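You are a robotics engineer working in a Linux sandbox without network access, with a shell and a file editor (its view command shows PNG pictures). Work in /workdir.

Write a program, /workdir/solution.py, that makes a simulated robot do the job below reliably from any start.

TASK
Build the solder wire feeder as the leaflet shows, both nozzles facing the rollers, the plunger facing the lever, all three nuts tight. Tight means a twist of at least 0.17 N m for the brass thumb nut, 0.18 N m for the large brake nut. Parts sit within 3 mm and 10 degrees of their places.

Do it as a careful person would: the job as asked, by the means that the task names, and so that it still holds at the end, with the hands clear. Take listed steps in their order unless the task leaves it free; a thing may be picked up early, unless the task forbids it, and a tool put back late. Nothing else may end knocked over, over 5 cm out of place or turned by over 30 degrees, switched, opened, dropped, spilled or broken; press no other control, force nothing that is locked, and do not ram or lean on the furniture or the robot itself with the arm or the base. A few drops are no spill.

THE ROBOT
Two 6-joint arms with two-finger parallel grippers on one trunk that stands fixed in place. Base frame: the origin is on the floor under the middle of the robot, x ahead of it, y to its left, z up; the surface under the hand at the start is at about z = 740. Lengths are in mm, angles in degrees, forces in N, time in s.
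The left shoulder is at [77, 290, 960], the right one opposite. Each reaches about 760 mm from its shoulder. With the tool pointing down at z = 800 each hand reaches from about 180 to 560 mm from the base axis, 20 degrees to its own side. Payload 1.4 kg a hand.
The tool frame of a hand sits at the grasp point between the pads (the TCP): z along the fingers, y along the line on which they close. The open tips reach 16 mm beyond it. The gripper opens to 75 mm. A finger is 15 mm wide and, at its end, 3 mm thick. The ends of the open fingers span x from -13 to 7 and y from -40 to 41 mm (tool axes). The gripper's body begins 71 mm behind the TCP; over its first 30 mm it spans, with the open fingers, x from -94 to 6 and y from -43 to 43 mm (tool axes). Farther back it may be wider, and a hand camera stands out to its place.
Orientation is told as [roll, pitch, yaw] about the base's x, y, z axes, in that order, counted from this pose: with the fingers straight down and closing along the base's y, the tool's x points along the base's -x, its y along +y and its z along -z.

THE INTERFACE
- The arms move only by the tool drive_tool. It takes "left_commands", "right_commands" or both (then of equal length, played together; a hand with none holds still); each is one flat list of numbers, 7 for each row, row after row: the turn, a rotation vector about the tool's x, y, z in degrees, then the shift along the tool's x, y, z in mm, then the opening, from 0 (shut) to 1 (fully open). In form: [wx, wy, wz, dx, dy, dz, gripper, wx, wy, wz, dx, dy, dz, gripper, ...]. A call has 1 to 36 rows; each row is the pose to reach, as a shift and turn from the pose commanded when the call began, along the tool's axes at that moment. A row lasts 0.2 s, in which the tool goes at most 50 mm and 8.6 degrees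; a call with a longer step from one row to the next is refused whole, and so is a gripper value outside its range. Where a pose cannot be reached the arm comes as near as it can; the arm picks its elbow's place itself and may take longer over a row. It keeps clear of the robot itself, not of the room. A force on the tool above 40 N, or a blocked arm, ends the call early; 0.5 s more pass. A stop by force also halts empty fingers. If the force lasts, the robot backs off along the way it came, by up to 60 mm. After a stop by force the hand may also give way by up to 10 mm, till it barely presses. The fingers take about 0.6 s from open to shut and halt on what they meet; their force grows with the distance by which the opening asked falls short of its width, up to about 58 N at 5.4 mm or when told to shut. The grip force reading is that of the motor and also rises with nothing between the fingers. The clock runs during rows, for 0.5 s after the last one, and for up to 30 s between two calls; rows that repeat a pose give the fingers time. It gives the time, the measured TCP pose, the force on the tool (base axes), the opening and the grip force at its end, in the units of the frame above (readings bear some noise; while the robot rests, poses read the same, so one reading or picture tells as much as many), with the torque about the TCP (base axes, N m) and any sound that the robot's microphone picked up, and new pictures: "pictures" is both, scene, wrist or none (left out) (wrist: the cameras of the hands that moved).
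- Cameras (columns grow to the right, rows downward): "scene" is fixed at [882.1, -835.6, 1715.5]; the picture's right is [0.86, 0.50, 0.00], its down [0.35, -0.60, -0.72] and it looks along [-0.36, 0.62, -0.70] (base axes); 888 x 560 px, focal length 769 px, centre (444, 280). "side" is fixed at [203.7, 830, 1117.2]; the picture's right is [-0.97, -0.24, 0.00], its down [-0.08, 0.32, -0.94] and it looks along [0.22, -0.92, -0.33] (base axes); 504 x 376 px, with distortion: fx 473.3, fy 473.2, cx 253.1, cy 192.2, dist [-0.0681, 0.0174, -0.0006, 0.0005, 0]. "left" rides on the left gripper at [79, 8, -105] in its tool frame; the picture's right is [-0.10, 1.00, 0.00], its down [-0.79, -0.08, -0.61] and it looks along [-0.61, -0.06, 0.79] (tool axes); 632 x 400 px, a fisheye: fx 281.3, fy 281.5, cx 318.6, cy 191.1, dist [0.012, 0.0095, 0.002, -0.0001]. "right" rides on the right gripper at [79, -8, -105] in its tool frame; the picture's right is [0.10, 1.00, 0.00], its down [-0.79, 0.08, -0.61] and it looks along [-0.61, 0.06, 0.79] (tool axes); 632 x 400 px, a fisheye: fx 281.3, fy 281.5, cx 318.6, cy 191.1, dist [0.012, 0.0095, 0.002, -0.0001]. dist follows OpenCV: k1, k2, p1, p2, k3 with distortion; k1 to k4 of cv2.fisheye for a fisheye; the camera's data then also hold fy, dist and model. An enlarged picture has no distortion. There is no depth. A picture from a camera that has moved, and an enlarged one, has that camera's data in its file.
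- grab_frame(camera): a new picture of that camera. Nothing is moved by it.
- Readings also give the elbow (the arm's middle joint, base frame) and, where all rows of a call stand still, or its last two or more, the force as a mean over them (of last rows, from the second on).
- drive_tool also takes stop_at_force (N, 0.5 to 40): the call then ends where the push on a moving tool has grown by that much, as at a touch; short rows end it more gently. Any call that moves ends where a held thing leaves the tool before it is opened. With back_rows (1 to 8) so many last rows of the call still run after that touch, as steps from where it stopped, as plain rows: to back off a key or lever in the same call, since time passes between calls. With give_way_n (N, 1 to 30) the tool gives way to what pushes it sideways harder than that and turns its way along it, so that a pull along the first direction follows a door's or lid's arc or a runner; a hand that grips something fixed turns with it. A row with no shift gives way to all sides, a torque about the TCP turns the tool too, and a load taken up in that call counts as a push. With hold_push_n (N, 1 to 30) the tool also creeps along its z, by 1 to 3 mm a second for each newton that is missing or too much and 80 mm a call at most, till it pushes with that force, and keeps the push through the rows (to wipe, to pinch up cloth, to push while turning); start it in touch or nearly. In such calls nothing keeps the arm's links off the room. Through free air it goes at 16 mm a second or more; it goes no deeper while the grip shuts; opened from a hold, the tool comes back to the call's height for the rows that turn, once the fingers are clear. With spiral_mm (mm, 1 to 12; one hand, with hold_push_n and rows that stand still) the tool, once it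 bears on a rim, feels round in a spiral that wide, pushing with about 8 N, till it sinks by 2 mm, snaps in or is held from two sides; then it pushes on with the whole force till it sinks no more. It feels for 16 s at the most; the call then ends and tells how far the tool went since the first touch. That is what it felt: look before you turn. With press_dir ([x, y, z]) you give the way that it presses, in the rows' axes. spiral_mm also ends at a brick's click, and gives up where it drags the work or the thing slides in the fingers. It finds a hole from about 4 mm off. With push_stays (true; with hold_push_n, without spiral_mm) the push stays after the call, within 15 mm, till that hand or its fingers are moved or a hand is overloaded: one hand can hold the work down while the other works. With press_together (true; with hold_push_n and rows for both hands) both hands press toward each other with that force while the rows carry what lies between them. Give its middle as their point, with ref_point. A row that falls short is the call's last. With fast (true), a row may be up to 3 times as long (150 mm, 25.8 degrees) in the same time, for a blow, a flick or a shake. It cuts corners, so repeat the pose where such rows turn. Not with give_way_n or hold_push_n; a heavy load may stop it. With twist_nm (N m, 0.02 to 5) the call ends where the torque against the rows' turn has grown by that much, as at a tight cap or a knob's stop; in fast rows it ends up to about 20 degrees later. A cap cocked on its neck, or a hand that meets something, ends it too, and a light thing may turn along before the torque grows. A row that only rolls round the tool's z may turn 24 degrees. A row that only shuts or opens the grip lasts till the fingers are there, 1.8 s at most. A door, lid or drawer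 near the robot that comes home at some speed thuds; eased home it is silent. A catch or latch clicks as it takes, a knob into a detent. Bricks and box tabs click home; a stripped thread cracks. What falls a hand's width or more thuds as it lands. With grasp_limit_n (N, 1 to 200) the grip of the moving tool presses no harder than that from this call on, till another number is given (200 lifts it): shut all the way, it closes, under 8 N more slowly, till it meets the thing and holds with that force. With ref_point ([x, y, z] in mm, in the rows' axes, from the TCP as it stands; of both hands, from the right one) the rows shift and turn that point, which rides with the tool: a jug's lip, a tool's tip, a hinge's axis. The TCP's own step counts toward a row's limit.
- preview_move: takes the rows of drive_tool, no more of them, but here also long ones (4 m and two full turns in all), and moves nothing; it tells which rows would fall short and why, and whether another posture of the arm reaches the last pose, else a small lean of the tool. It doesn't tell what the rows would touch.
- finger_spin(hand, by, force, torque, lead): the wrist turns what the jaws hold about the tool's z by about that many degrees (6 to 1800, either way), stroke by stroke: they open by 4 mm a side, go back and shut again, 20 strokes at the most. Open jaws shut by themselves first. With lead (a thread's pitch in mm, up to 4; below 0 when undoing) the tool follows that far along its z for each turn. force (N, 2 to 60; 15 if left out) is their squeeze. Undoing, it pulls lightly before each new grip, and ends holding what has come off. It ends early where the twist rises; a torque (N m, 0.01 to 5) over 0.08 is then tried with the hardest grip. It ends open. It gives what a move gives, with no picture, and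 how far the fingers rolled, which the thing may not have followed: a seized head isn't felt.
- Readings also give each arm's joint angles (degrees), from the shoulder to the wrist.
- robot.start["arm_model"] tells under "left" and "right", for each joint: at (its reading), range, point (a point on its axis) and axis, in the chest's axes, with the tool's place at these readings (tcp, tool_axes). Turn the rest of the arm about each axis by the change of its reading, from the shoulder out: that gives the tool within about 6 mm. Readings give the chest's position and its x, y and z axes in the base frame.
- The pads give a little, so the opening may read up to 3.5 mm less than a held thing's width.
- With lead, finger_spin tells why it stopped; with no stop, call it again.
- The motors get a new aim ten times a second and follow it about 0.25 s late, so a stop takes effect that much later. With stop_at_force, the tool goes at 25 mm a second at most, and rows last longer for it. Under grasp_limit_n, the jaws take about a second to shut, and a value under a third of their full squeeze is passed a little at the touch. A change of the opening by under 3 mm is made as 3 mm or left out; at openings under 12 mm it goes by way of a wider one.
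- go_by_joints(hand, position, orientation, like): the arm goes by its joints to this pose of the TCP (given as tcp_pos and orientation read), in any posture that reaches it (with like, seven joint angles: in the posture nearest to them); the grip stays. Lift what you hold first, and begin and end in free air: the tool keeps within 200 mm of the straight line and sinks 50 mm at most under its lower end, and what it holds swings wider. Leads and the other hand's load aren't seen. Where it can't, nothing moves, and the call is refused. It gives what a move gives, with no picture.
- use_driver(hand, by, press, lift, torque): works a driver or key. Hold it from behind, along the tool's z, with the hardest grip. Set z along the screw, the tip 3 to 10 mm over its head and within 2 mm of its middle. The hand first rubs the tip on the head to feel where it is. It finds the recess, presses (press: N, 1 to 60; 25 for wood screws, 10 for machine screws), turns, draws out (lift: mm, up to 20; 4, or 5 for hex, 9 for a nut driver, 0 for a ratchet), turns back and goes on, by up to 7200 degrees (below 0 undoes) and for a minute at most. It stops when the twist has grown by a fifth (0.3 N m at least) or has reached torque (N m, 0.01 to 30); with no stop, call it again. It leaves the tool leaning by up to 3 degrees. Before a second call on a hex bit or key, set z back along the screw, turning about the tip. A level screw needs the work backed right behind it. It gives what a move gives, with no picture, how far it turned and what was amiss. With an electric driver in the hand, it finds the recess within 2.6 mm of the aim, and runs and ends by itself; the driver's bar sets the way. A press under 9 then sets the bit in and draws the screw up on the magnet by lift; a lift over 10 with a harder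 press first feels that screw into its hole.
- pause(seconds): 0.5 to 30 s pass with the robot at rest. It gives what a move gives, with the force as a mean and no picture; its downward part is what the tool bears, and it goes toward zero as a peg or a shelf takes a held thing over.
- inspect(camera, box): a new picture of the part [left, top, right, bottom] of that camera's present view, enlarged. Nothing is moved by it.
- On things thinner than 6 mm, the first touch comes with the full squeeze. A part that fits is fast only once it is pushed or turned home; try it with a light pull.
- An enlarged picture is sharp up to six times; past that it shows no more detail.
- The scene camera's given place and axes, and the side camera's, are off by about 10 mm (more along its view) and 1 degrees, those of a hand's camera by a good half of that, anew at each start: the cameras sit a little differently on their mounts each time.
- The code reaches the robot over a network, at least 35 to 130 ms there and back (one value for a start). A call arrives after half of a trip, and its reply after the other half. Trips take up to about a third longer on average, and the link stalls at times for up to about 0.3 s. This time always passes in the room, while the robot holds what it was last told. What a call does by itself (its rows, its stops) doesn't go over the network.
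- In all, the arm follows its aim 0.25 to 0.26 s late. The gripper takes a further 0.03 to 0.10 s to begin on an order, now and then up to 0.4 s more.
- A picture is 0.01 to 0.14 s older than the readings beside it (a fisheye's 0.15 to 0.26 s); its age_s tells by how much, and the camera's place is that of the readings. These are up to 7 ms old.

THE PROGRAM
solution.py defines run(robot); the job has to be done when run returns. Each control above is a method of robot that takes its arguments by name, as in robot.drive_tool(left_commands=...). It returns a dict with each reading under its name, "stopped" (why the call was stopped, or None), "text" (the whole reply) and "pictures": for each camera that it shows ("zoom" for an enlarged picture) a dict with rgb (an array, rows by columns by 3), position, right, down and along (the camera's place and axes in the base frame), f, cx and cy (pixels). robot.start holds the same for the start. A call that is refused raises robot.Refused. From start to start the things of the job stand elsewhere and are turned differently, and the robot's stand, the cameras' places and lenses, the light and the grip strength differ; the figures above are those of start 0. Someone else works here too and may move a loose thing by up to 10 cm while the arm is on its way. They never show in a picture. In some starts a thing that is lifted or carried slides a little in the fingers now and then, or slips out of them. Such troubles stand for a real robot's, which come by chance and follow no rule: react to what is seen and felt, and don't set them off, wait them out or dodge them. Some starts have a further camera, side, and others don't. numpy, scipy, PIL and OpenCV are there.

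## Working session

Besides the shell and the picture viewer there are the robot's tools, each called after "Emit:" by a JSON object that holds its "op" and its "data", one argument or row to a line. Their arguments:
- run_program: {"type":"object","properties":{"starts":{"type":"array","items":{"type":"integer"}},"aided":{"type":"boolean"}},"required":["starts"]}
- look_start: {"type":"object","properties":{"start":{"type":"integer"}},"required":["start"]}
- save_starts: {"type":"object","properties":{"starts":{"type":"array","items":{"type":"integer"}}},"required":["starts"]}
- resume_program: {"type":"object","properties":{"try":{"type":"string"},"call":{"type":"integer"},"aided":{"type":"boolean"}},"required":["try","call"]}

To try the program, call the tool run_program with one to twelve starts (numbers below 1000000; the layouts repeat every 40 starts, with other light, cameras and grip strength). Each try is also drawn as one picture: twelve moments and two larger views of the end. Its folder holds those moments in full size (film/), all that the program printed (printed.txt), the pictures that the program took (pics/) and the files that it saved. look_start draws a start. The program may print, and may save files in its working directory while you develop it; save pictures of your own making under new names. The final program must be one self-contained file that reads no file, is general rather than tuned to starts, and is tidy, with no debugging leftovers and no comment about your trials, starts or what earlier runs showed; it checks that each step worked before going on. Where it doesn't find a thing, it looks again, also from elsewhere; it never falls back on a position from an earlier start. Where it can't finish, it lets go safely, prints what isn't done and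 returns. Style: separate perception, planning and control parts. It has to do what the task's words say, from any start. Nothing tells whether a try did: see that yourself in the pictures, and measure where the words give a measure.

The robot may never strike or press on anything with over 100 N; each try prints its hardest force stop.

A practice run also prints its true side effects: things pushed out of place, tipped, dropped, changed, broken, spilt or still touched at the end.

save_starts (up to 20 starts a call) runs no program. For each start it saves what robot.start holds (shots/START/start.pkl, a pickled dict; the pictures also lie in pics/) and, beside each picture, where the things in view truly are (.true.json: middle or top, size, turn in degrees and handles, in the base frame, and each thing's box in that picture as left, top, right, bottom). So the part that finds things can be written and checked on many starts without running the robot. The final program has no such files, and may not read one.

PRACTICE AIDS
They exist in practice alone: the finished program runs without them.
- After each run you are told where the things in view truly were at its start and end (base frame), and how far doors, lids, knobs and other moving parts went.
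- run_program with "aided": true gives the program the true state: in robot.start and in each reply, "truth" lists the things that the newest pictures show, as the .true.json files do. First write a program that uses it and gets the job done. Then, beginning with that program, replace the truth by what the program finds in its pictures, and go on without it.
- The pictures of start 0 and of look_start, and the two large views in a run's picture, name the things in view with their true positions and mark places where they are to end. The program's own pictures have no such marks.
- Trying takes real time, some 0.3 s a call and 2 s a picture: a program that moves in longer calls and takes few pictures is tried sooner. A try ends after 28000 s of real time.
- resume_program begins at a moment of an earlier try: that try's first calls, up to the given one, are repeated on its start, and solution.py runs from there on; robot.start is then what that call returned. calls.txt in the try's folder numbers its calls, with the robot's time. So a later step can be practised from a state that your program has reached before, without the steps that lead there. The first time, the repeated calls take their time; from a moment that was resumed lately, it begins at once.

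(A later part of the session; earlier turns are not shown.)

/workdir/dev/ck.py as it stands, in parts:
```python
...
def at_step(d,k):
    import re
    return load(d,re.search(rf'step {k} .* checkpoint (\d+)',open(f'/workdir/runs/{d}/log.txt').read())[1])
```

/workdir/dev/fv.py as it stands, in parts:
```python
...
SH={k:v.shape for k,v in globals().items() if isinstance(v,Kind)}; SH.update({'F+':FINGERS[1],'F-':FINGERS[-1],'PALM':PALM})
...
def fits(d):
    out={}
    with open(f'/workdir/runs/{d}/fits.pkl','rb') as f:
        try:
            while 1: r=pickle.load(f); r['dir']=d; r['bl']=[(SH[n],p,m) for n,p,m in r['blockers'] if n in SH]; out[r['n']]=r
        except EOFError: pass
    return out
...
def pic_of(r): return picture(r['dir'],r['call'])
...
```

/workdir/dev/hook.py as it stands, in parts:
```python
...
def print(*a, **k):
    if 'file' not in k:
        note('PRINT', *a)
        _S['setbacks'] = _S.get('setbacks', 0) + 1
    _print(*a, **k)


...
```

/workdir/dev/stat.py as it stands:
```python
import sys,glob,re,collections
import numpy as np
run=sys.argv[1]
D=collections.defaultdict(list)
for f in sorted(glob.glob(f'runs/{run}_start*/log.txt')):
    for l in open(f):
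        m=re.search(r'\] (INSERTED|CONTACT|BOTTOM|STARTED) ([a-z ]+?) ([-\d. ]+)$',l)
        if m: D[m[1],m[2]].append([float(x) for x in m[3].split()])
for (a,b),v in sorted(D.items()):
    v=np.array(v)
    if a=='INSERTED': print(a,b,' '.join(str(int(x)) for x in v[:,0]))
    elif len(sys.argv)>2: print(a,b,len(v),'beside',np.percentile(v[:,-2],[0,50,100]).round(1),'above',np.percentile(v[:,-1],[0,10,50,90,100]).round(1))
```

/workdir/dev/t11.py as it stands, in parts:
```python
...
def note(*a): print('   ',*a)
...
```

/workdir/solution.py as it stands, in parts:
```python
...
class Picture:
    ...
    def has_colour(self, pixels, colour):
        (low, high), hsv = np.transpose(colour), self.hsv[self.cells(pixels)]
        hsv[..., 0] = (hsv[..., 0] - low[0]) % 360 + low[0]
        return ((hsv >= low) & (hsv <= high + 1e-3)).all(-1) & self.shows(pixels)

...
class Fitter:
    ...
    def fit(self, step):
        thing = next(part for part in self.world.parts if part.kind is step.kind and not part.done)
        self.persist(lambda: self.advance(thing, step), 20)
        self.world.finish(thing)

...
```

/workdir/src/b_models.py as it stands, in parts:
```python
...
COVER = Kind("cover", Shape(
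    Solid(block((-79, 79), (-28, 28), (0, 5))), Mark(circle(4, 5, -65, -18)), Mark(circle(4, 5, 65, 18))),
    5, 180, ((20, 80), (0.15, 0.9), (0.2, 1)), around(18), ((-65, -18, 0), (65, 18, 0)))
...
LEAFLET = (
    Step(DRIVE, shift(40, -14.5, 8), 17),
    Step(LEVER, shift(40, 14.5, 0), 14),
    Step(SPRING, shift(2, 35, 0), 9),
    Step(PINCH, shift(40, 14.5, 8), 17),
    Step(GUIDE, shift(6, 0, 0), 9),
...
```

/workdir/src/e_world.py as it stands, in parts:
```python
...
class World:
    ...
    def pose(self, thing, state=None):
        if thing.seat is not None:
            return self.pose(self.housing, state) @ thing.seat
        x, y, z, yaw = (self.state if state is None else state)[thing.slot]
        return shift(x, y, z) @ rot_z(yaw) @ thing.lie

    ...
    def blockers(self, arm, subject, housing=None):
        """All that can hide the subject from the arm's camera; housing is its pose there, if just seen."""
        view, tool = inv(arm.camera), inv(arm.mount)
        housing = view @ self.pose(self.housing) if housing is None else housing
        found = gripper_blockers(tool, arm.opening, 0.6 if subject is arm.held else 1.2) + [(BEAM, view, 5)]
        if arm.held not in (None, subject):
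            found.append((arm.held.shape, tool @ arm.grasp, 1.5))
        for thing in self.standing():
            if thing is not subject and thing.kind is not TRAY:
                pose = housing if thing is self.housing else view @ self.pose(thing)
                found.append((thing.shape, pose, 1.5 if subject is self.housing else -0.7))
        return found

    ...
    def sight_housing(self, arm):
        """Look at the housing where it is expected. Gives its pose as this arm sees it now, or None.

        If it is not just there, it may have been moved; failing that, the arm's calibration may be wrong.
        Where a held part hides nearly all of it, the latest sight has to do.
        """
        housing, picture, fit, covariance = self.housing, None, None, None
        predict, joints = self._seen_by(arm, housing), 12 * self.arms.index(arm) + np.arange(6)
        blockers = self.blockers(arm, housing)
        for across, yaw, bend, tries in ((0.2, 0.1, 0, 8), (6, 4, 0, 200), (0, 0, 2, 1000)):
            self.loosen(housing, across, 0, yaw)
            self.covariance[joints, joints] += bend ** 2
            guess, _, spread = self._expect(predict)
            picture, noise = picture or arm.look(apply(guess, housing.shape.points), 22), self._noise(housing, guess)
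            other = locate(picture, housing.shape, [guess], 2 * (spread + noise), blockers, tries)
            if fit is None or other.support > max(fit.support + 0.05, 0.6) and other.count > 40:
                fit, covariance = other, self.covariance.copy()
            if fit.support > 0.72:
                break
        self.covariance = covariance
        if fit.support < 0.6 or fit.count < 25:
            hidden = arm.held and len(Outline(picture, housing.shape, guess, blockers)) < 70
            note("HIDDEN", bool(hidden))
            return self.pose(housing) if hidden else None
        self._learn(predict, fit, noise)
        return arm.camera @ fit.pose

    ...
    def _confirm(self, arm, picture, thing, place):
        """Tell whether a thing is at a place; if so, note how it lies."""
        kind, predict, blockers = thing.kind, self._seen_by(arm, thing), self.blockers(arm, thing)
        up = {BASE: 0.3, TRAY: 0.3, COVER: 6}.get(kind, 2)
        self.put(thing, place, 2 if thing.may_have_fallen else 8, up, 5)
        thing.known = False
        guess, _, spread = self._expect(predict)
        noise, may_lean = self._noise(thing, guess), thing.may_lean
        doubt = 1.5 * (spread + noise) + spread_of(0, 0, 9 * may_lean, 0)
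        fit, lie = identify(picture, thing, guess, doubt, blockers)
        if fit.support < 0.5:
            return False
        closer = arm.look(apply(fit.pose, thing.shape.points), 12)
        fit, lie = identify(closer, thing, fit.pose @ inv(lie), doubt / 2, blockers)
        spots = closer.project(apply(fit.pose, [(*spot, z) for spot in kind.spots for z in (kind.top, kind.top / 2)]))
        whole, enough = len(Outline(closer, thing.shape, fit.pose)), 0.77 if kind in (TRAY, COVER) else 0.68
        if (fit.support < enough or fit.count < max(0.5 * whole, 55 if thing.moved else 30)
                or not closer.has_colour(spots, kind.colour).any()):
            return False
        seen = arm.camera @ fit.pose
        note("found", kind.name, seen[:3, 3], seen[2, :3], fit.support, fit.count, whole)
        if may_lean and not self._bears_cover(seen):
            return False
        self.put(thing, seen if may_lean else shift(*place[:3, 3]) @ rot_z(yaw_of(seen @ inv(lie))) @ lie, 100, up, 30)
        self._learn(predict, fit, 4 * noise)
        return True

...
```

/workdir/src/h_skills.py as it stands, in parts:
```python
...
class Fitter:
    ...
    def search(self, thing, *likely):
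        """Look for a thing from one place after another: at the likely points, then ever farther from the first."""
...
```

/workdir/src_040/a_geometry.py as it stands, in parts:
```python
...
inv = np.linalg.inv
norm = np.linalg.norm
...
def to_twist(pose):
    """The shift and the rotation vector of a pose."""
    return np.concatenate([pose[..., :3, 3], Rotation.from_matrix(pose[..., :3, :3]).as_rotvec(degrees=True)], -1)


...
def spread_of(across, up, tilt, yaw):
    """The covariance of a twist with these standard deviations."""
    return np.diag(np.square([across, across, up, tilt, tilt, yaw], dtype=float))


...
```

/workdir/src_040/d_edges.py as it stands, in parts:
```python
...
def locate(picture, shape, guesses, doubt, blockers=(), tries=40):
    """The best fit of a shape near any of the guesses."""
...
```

```bash
cd /workdir; sed -n 1,48p runs/042_start815/log.txt | cut -c1-130; grep -E "^\[(58[5-9]|59[0-6]) " runs/042_start815/log.txt | grep "fit#"; sed -n 318,356p runs/042_start815/calls.txt | awk '{printf "%s:%s ",$1,substr($4,1,1)}'; python3 dev/stat.py 039 | cut -c1-200 | tail -14
```

```text
[319 0s 617r] ===== step 8 cover checkpoint 319
[322 495s 636r]     fit#1 identify COVER s=0.72 n=134
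[323 495s 639r]     fit#2 identify COVER s=0.68 n=321
[324 495s 641r]     fit#3 identify COVER s=0.62 n=65
[325 495s 644r]     fit#4 identify COVER s=0.75 n=79
[326 495s 646r]     fit#5 identify COVER s=0.62 n=212
[327 495s 649r]     fit#6 identify COVER s=0.88 n=59
[328 495s 652r]     fit#7 identify COVER s=0.77 n=92
[330 504s 660r]     fit#8 identify COVER s=0.78 n=135
[331 504s 662r]     fit#9 identify COVER s=0.80 n=326
[331 504s 662r]     fit#10 identify COVER s=0.63 n=62
[334 504s 670r]     fit#11 identify COVER s=0.64 n=62
[335 504s 672r]     fit#12 identify COVER s=0.61 n=222
[338 522s 688r]     fit#13 identify COVER s=0.63 n=80
[339 522s 691r]     fit#14 identify COVER s=0.65 n=80
[340 522s 694r]     fit#15 identify COVER s=0.76 n=131
[341 522s 696r]     fit#16 identify COVER s=0.74 n=311
[342 522s 698r]     fit#17 identify COVER s=0.61 n=259
[346 531s 712r]     fit#18 identify COVER s=0.66 n=244
[346 531s 713r]     fit#19 identify COVER s=0.72 n=43
[347 531s 715r]     fit#20 identify COVER s=0.67 n=142
[348 531s 717r]     fit#21 identify COVER s=0.61 n=213
[349 531s 721r]     fit#22 identify COVER s=0.65 n=234
[349 531s 721r]     fit#23 identify COVER s=0.62 n=76
[350 531s 723r]     fit#24 identify COVER s=0.61 n=232
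[352 541s 729r]     fit#25 identify COVER s=0.94 n=237
[353 541s 732r]     fit#26 identify COVER s=0.98 n=446
[353 541s 732r] found cover [417.86 -10.32 797.63] [0.07 0.02 1.  ] 0.98 446 464
[355 546s 738r]     fit#27 sight COVER s=0.77 n=389
[355 546s 739r]     fit#28 sight COVER s=0.77 n=390
[355 546s 739r]     fit#29 sight COVER s=0.77 n=391
[355 546s 740r] leg left w56 tilt10 tip[0. 0. 2.] final=True cost2.51 up[-0.1 -0.   1. ]>[0. 0. 1.] to[400.  -4. 801.] q[ 41.  58.
[357 552s 747r]     fit#30 sight COVER s=0.95 n=348
[359 556s 751r] reached [ 0.04 -0.21  0.41 -0.04 -0.12 -0.24]
[360 556s 753r]     fit#31 sight COVER s=0.96 n=371
[360 556s 753r] seen [ 0.26 -0.89  0.66 -0.09 -0.13 -0.69]
[361 558s 756r] closed [ 0.26 -0.89  0.66 -0.09 -0.13 -0.69] 54.80 [-5.4  5.3  1.1]
[363 560s 761r]     fit#32 sight_held COVER s=0.93 n=340
[363 560s 761r] grasp [ 0.09  0.02 -0.13  0.2  -0.11  0.58]
[365 564s 771r]     fit#33 sight_housing BASE8 s=0.84 n=166
[366 564s 773r]     fit#34 sight_held COVER s=0.95 n=345
[366 564s 773r] seat [-1.34 -4.1  31.88 -0.02  0.31 -0.13] slide [-0.02 -0.04  0.13 -0.31 -0.11 -0.55]
[368 567s 779r]     fit#35 sight_housing BASE8 s=0.90 n=221
[369 567s 782r]     fit#36 sight_held COVER s=0.94 n=339
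[369 567s 782r] seat [ 1.54 -0.57 17.53 -0.12 -0.52  0.38] slide [-0.03 -0.02  0.11 -0.31 -0.11 -0.56]
[371 571s 789r] plunge [ 0.69  0.05 -0.52  0.01 -0.07  0.06] [-4.6  5.  11.2]
[373 572s 794r]     fit#37 sight_housing BASE8 s=0.90 n=232
[374 572s 797r]     fit#38 sight_held COVER s=0.94 n=342
[586 822s 1370r]     fit#122 sight_housing BASE8 s=0.73 n=253
[587 822s 1373r]     fit#123 sight_held COVER s=0.94 n=360
[589 825s 1378r]     fit#124 sight_housing BASE8 s=0.73 n=268
[590 825s 1381r]     fit#125 sight_held COVER s=0.95 n=359
[594 830s 1389r]     fit#126 sight_housing BASE8 s=0.64 n=247
[594 830s 1390r]     fit#127 sight_housing BASE8 s=0.80 n=287
[595 830s 1392r]     fit#128 sight_seated COVER s=0.96 n=425
318:d 319:d 320:d 321:d 322:i 323:i 324:i 325:i 326:i 327:i 328:i 329:d 330:i 331:i 332:i 333:i 334:i 335:i 336:d 337:d 338:i 339:i 340:i 341:i 342:i 343:i 344:d 345:i 346:i 347:i 348:i 349:i 350:i 351:d 352:i 353:i 354:d 355:i 356:d INSERTED cover 1 1 1 1 1 9 2 1 2 1
INSERTED drive roller 1 1 1 1 1 1 1 1 1 1
INSERTED pinch lever 1 1 1 1 1 1 1 1 1 1
INSERTED pinch roller 1 1 1 1 1 2 3 1 1 2
INSERTED spacer sleeve 2 1 1 1 1 2 1 1 1 1 2 1 1 1 1 1 1 1 1 1
INSERTED spring block 1 1 1 1 1 1 1 1 1 1
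INSERTED wire guide 2 1 1 1 3 1 1 1 1 1 2 1 1 1 2 1 1 1 1 1
```

```bash
cd /workdir/dev; python3 fv.py 3 1 042_start815 2 9 35 124 125 127
```

```text
(no output)
```

View /workdir/dev/m.png

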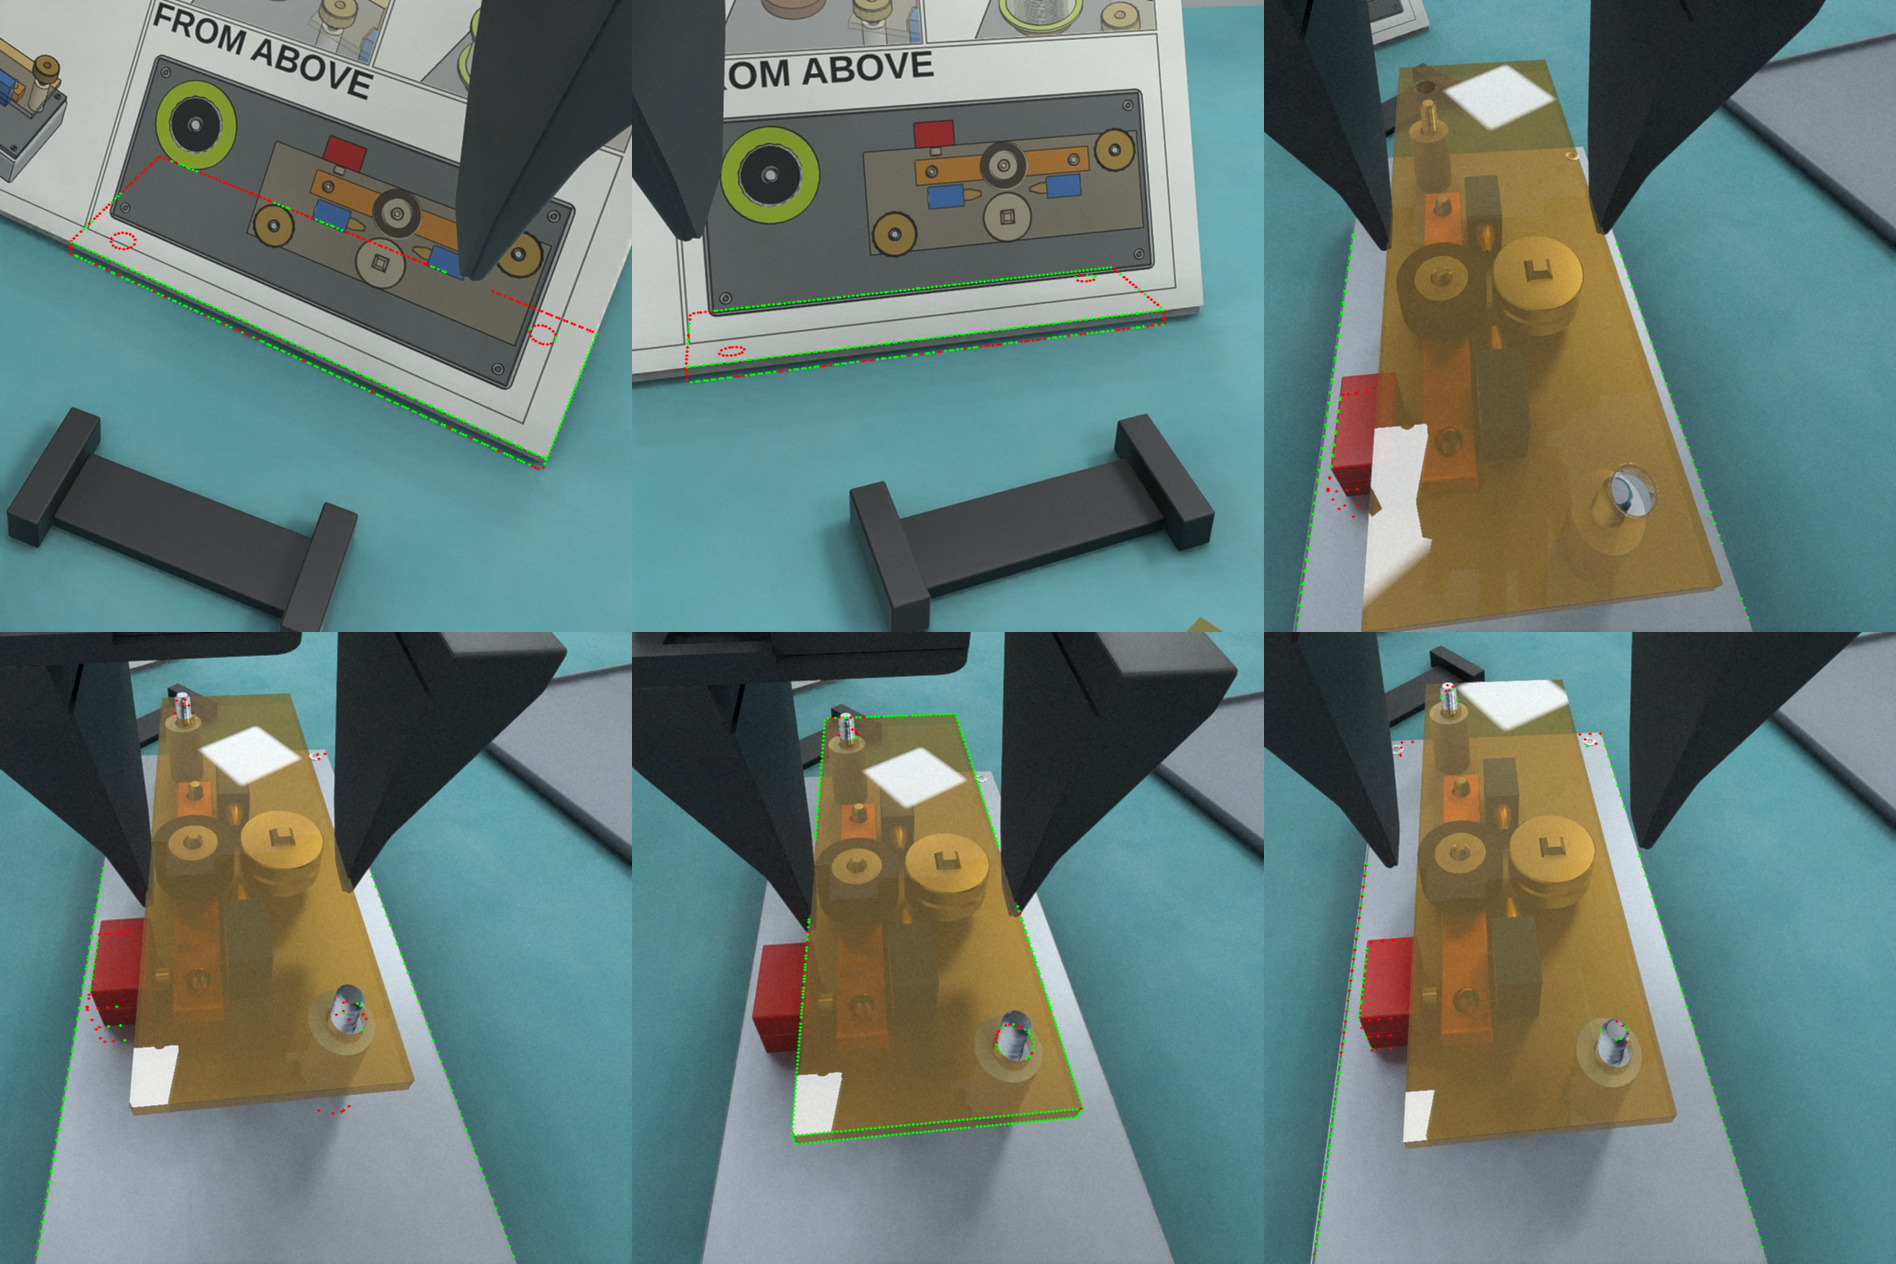

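```bash
cd /workdir/dev; cat > t12.py <<'E'
from fv import *
import re
for d in sys.argv[1:]:
    d=os.path.basename(d)
    if not os.path.exists(f'/workdir/runs/{d}/fits.pkl'): continue
    F=fits(d); log=open(f'/workdir/runs/{d}/log.txt').read()
    m=re.search(r'\[(\d+) [^\n]*INSERTED cover (\d+)',log)
    if not m: continue
    H=[r for r in F.values() if r['who']=='sight_housing' and r['name']=='BASE8' and r['call']<=int(m[1]) and any(n=='COVER' and norm(p[:3,3])<260 for n,p,_ in r['blockers'])]
    first={}
    for r in H: first.setdefault(r['call'],r)
    H=list(first.values()); out=[]
    for r in (H[0],H[1],H[-1]):
        c=[q for q in F.values() if q['who']=='sight_held' and q['call']==r['call']+1]
        pic=pic_of(r); bl=[b for b in r['bl'] if b[0] is not COVER.shape]
        n=locate(pic,SH['BASE8'],r['guesses'],r['doubt'],bl,8)
        s=f"{r['support']:.2f}/{r['count']}>{n.support:.2f}/{n.count}"
        if n.support<=0.72:
            o=locate(pic,SH['BASE8'],r['guesses'],r['doubt']+2*spread_of(6,0,0,4),bl,200); s+=f">{o.support:.2f}"
            if o.support>max(n.support+.05,.6): n=o
        s+=f" d{to_twist(inv(r['pose'])@n.pose)[:3].round(1)}"
        if r is H[-1] and c: s+=f" BOTTOM old{(inv(r['pose']@LEAFLET[8].seat)@c[-1]['pose'])[:3,3].round(1)} new{(inv(n.pose@LEAFLET[8].seat)@c[-1]['pose'])[:3,3].round(1)}"
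        out.append(s)
    print(d[:3],d[9:],m[2],'|',' | '.join(out).replace('  ',' '),flush=True)
E
(timeout 200 python3 t12.py ../runs/042_* ../runs/039_* > /tmp/a.txt 2>&1 &  timeout 200 python3 t12.py ../runs/038_* ../runs/037_* > /tmp/b.txt 2>&1; wait); cat /tmp/a.txt /tmp/b.txt
```

```text
042 815 19 | 0.84/166>0.72/842 d[ 5.8 0.3 -0.8] | 0.90/221>0.73/823 d[ 4.3 -0.  0.3] | 0.73/268>0.39/470>0.71 d[ 4. -0.1 0.3] BOTTOM old[ 2.4 -0.9 1. ] new[-1.5 -0.6 0.6]
039 452 1 | 0.75/78>0.69/796>0.70 d[-0.1 -0.3 0. ] | 0.74/163>0.62/677>0.64 d[-0.7 0.  0.1] | 0.72/249>0.66/629>0.66 d[ 0.1 -0.1 0.3] BOTTOM old[ 0.7 -0.3 0.1] new[ 0.6 -0.3 -0.3]
039 462 1 | 0.84/565>0.67/785>0.68 d[ 0.1 -0.1 0.2] | 0.82/416>0.63/676>0.65 d[0.2 0. 0.4] | 0.81/367>0.65/614>0.65 d[ 0. 0. -0.] BOTTOM old[-0.7 -0.2 0.1] new[-0.7 -0.3 0.1]
039 481 1 | 0.64/215>0.76/933 d[-2.2 -0.5 -0.7] | 0.80/287>0.70/798>0.70 d[ 0.1 -0.1 0.5] | 0.73/295>0.68/698>0.69 d[ 0.1 -0.1 1.2] BOTTOM old[-0.3 0.3 1.1] new[-0.4 0.4 -0.1]
039 521 1 | 0.74/217>0.73/925 d[-2.2 0.2 0.9] | 0.84/363>0.75/831 d[0.1 0.1 1.1] | 0.78/335>0.73/763 d[ 0.1 -0.2 1.2] BOTTOM old[-0.4 -0.4 1.1] new[-0.5 -0.2 -0. ]
039 561 1 | 0.72/173>0.80/992 d[-0.2 -0.6 0.3] | 0.92/311>0.76/883 d[0. 0. 0.] | 0.77/342>0.74/847 d[-0.6 -0.  0.8] BOTTOM old[ 0.6 -1.  1. ] new[ 0.9 -1.1 0.6]
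039 601 9 | 0.56/140>0.71/910>0.71 d[-8. -0.7 -0.9] | 0.74/172>0.71/778>0.70 d[-4.9 0.1 0.6] | 0.71/214>0.69/698>0.69 d[0. 0. 0.3] BOTTOM old[-0.6 -0.9 0.2] new[-0.6 -0.9 -0. ]
039 641 2 | 0.85/98>0.70/516>0.69 d[ 0.1 -0.1 0. ] | 0.65/41>0.65/413>0.65 d[-1.  0.1 0.3] | 0.56/42>0.62/115>0.57 d[-1.6 -0.1 -0.5] BOTTOM old[-0.9 -0.4 -0.1] new[ 0.7 -0.  0.4]
039 681 1 | 0.69/170>0.76/868 d[-1.2 -0.2 -0.1] | 0.77/227>0.71/797>0.72 d[-0.1 0.  0.2] | 0.87/249>0.73/747 d[ 0.1 0.1 -0.2] BOTTOM old[ 0.7 -0.4 0.1] new[ 0.7 -0.4 0.2]
039 721 2 | 0.74/221>0.75/897 d[-2.2 -0.7 -1.1] | 0.82/294>0.72/767>0.73 d[ 0.1 -0.1 1. ] | 0.83/290>0.77/781 d[0. 0.1 0.1] BOTTOM old[0.9 0.1 0. ] new[ 0.9 0.1 -0.1]
039 761 1 | 0.84/278>0.71/896>0.72 d[-0. -0.9 0.1] | 0.80/281>0.69/811>0.69 d[-0. -0. -0.2] | 0.76/391>0.70/823>0.73 d[ 0. -0.  0.5] BOTTOM old[ 0.8 -0.8 0.8] new[ 0.7 -0.7 0.4]
038 401 1 | 0.52/61>0.66/491>0.66 d[-1.  0.2 1.3] | 0.77/22>0.66/381>0.64 d[ 0.6 -0.2 0. ] | 0.79/87>0.76/279 d[0.4 0. 0. ] BOTTOM old[1. 0.6 0.3] new[0.6 0.5 0.3]
038 403 1 | 0.84/681>0.81/864 d[ 0.1 -0. -0.1] | 0.84/483>0.76/723 d[-0. -0. 0.] | 0.82/379>0.72/608 d[ 0. -0. -0.] BOTTOM old[-0.3 0.6 -0. ] new[-0.4 0.6 0. ]
038 404 1 | 0.94/252>0.81/964 d[-0.2 0.4 1.2] | 1.00/261>0.80/960 d[0.3 0. 0.1] | 0.96/261>0.75/812 d[-0.1 0.  0. ] BOTTOM old[0.3 0.5 0.4] new[0.4 0.5 0.4]
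038 405 1 | 0.82/230>0.68/805>0.67 d[-0. -0.1 0.1] | 0.78/236>0.66/685>0.66 d[ 0.1 -0.1 0.6] | 0.74/255>0.67/678>0.67 d[ 0. -0.  0.1] BOTTOM old[ 0.5 -0.2 -0. ] new[ 0.5 -0.2 -0.1]
038 406 2 | 0.91/236>0.70/846>0.71 d[ 0.1 -0.1 0.1] | 0.94/169>0.71/753>0.71 d[ 0.1 -0.1 0. ] | 0.83/145>0.64/628>0.64 d[-0.1 0.  0. ] BOTTOM old[-1.1 0.1 1.3] new[-0.9 -0.  1.3]
038 409 1 | 0.94/88>0.77/912 d[-0.1 0.1 0.1] | 0.99/112>0.74/809 d[-0.2 -0.  0.1] | 0.98/215>0.73/765 d[ 0. -0. 0.] BOTTOM old[ 0.2 -0.6 0.4] new[ 0.2 -0.6 0.4]
038 410 1 | 0.63/153>0.61/694>0.62 d[ 0.2 -0.2 -1.3] | 0.53/157>0.61/638>0.61 d[-0.2 -0.3 -1.4] | 0.68/219>0.64/616>0.64 d[ 0. -0. -0.1] BOTTOM old[-0.7 0.5 -0.3] new[-0.8 0.6 -0.2]
038 411 1 | 0.92/521>0.79/914 d[0.1 0. 0.1] | 0.95/348>0.77/830 d[-0. -0.  0.1] | 0.59/187>0.61/616>0.65 d[ 0.1 -0.1 -0.1] BOTTOM old[ 1.3 -0. -0.3] new[ 1.2 0.1 -0.2]
038 412 1 | 0.70/253>0.69/848>0.69 d[-0. -0.3 0.2] | 0.76/311>0.66/741>0.66 d[ 0.2 -0.3 0.5] | 0.79/328>0.74/760 d[ 0. -0. -0.] BOTTOM old[ 0.5 -0.4 -0.2] new[ 0.5 -0.3 -0.2]
038 422 1 | 0.29/155>0.21/227>0.68 d[-0.4 -6.6 1.9] | 0.76/426>0.65/744>0.67 d[0.4 0.1 0.7] | 0.81/379>0.64/654>0.64 d[0. 0.1 0. ] BOTTOM old[-1.  0.5 -0.1] new[-1.  0.4 -0.1]
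038 441 1 | 0.76/157>0.70/613>0.69 d[ 0. -0.1 0.5] | 0.56/27>0.62/443>0.64 d[-0.3 0.1 1. ] | 0.75/401>0.73/774 d[ 0.3 -0.4 0.7] BOTTOM old[-0.7 0.4 0.7] new[-1.  0.8 -0. ]
038 475 5 | 0.89/547>0.77/838 d[ 0. -0. -0.] | 0.90/354>0.70/743>0.69 d[-0.1 -0.  0.1] | 0.91/214>0.68/581>0.68 d[-0.1 0.  0. ] BOTTOM old[ 0.1 -0.5 0. ] new[ 0.2 -0.5 -0. ]
037 402 1 | 0.80/728>0.75/801 d[-0. -0. 0.] | 0.81/506>0.70/663>0.71 d[ 0.  0.1 -0. ] | 0.77/410>0.68/593>0.70 d[0. 0. 0.1] BOTTOM old[ 0.9 -0.6 0.5] new[ 0.9 -0.7 0.4]
037 407 1 | 0.89/706>0.87/716 d[-0. 0. 0.] | 0.83/666>0.82/700 d[ 0. 0. -0.] | 0.82/450>0.78/585 d[-0. -0. 0.] BOTTOM old[-0. -0.5 0.3] new[-0. -0.5 0.3]
037 408 1 | 0.78/634>0.76/770 d[ 0.1 -0. -0. ] | 0.86/471>0.77/652 d[-0. -0. 0.] | 0.79/368>0.70/533>0.70 d[-0. -0. -0.] BOTTOM old[ 0.3 -0.1 0.5] new[ 0.3 -0.  0.5]
037 416 1 | 0.84/648>0.75/834 d[-0.  0.  0.1] | 0.83/474>0.72/773 d[0.1 0.1 0.2] | 0.84/398>0.69/676>0.69 d[0. 0.1 0. ] BOTTOM old[-0.9 0.1 0.3] new[-1.  0.  0.2]
037 421 1 | 0.76/590>0.66/778>0.67 d[-0.1 -0.3 -0.1] | 0.74/469>0.62/715>0.62 d[0.4 0.1 0.4] | 0.63/336>0.59/609>0.58 d[ 0. -0.2 0.1] BOTTOM old[-0.9 -0.1 0.2] new[-1. -0.1 0.1]
037 423 1 | 0.80/657>0.75/822 d[-0. 0. -0.] | 0.87/548>0.78/749 d[0. 0.1 0.1] | 0.85/457>0.75/669 d[ 0. 0. -0.] BOTTOM old[ 0.9 -0.7 0.2] new[ 0.9 -0.8 0.3]
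037 426 1 | 0.75/595>0.75/602 d[-0. -0. 0.] | 0.72/585>0.69/611>0.71 d[0. 0. 0.] | 0.77/456>0.72/552 d[-0. -0. -0.1] BOTTOM old[ 1.1 -0.6 0.4] new[ 1.1 -0.6 0.5]
037 430 1 | 0.75/176>0.76/880 d[-0.  0.3 0.6] | 0.83/289>0.72/801 d[0.1 0.1 1.6] | 0.80/252>0.73/746 d[ 0. -0.  0.2] BOTTOM old[-0.7 -0.6 0.2] new[-0.7 -0.6 0. ]
037 435 1 | 0.89/354>0.78/882 d[-0.1 -0. -0.1] | 0.86/194>0.72/805 d[-0.3 -0.1 0. ] | 0.94/120>0.65/641>0.66 d[-0.3 -0.  0. ] BOTTOM old[ 0.4 -0.2 0.4] new[ 0.7 -0.1 0.5]
037 438 1 | 0.68/639>0.64/641>0.73 d[-0.9 -0. -0.2] | 0.71/661>0.66/675>0.66 d[-0. -0. 0.] | 0.64/480>0.60/594>0.63 d[-0. -0.1 -0.1] BOTTOM old[-0.9 -0.4 0.6] new[-0.9 -0.4 0.6]
037 439 1 | 0.35/309>0.35/390>0.85 d[-10.9  2.8  5.6] | 0.86/526>0.79/707 d[ 0.  0.1 -0. ] | 0.85/431>0.76/626 d[ 0.  0. -0.1] BOTTOM old[ 0.6 -0.7 0.4] new[ 0.6 -0.7 0.5]
```

```bash
cd /workdir; python3 - <<'E'
def sub(path,a,b):
    s=open(path).read()
    if b in s: print('already',path); return
    assert s.count(a)==1,(path,a); open(path,'w').write(s.replace(a,b))
P='src/e_world.py'
sub(P,'''        if arm.held not in (None, subject):
''','''        if arm.held not in (None, subject, self.cover):     # the cover is translucent
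''')
sub(P,'''        blockers = self.blockers(arm, housing)
        for across''','''        blockers, clarity = self.blockers(arm, housing), 0.9 if arm.held is self.cover else 1
        for across''')
sub(P,"max(fit.support + 0.05, 0.6) and other.count > 40","max(fit.support + 0.05, 0.6 * clarity) and other.count > 40")
sub(P,"            if fit.support > 0.72:\n","            if fit.support > 0.72 * clarity:\n")
sub(P,"        if fit.support < 0.6 or fit.count < 25:","        if fit.support < 0.6 * clarity or fit.count < 25:")
sub(P,"or not closer.has_colour(spots, kind.colour).any()):","or closer.has_colour(spots, kind.colour).sum() < (4 if may_lean else 1)):")
E
cd dev; python3 t11.py 322 330 339 346 367 2>&1 | grep -E "call|known|Error|Trace"; cd ..; dev/build.sh final; awk 'length>120' solution.py | wc -l; grep -c "note(" solution.py; diff dev/solution_040.py solution.py
```

```text
call 322 right [40.9  29.56 71.71 67.72 90.02 -1.19]
  known True 1.1s
call 330 right [45.01 34.06 65.07 73.21 96.84 46.11]
  known True 0.8s
call 339 left [46.68 30.6  69.05 80.87 88.54  1.03]
  known True 0.7s
call 346 left [46.68 29.91 69.75 80.55 89.13 46.18]
  known True 0.7s
call 367 left [26.78 29.07 86.51 32.11 88.63  1.45]
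  known False 4.0s
built 2045 lines
0
0
366c366
< TRAY_FLOOR, COVER_RESTS, DECK = TABLE + 4, TABLE + 12, TABLE + 34
---
> TRAY_FLOOR, COVER_RESTS, DECK, ROLLER_TOPS = TABLE + 4, TABLE + 12, TABLE + 34, TABLE + 57
802a803,806
>     @property
>     def may_lean(self):
>         return self.moved and self.kind is COVER
> 
866c870
<         if arm.held not in (None, subject):
---
>         if arm.held not in (None, subject, self.cover):     # the cover is translucent
917c921
<         blockers = self.blockers(arm, housing)
---
>         blockers, clarity = self.blockers(arm, housing), 0.9 if arm.held is self.cover else 1
924c928
<             if fit is None or other.support > max(fit.support + 0.05, 0.6) and other.count > 40:
---
>             if fit is None or other.support > max(fit.support + 0.05, 0.6 * clarity) and other.count > 40:
926c930
<             if fit.support > 0.72:
---
>             if fit.support > 0.72 * clarity:
929c933
<         if fit.support < 0.6 or fit.count < 25:
---
>         if fit.support < 0.6 * clarity or fit.count < 25:
1000c1004
<         """Places where the picture may show a thing. One that may have fallen is looked for on the deck, too."""
---
>         """Places where the picture may show a thing. One that may have fallen is looked for on the housing, too."""
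1002a1007,1009
>         for level, margin in ((shift(z=ROLLER_TOPS), 0), (shift(z=DECK), 70)) if thing.may_lean else ():
>             places = scan(picture, kind, view @ level)[:3]
>             yield from (level @ place for place in places if self._over_housing(place[:3, 3], margin))
1015c1022
<         rivals = [other for other in (self.trays if kind is TRAY else self.parts) if other.known]
---
>         rivals = [other for other in {TRAY: self.trays, COVER: []}.get(kind, self.parts) if other.known]
1017a1025,1028
>     def _bears_cover(self, pose):
>         """Whether the cover can lie so: above the table, and steeply only by the housing. Its drawings do not."""
>         return COVER.shape.lowest(pose) > TABLE - 10 and (tilt_of(pose) < 25 or self._over_housing(pose[:3, 3], 70))
> 
1025c1036
<         noise, may_lean = self._noise(thing, guess), kind is COVER and thing.moved
---
>         noise, may_lean = self._noise(thing, guess), thing.may_lean
1033,1035c1044,1046
<         whole = len(Outline(closer, thing.shape, fit.pose))
<         if (fit.support < (0.77 if kind is TRAY else 0.68) or fit.count < max(0.5 * whole, 55 if thing.moved else 30)
<                 or not closer.has_colour(spots, kind.colour).any()):
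---
>         whole, enough = len(Outline(closer, thing.shape, fit.pose)), 0.77 if kind in (TRAY, COVER) else 0.68
>         if (fit.support < enough or fit.count < max(0.5 * whole, 55 if thing.moved else 30)
>                 or closer.has_colour(spots, kind.colour).sum() < (4 if may_lean else 1)):
1037a1049,1050
>         if may_lean and not self._bears_cover(seen):
>             return False
1336c1349
<         level = points[:, 2].min() + min(edge[2] - TABLE - 1, 10)
---
>         level = points[:, 2].min() + np.clip(edge[2] - TABLE - 1, 1, 10)
1344c1357
<     pose, crowded, pulls = alike(world.pose(thing), rot_z(-90), COVER), Terrain(world), []
---
>     pose, crowded, pulls = alike(terrain.raised(COVER.shape, world.pose(thing)), rot_z(-90), COVER), Terrain(world), []
1664c1677
<             if thing.known and thing.may_have_fallen:
---
>             if thing.known and (thing.may_have_fallen or thing.may_lean):
2027a2041,2042
>     except (ArithmeticError, LookupError, ValueError) as error:
>         print(f"Stopped by a reckoning that went wrong: {error!r}.")
```

```bash
cd /workdir; cp solution.py dev/solution_043.py; cp -r src src_043; ls runs | grep -E "start(84[0-9]|8[5-9][0-9])$"
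```

```text
(no output)
```

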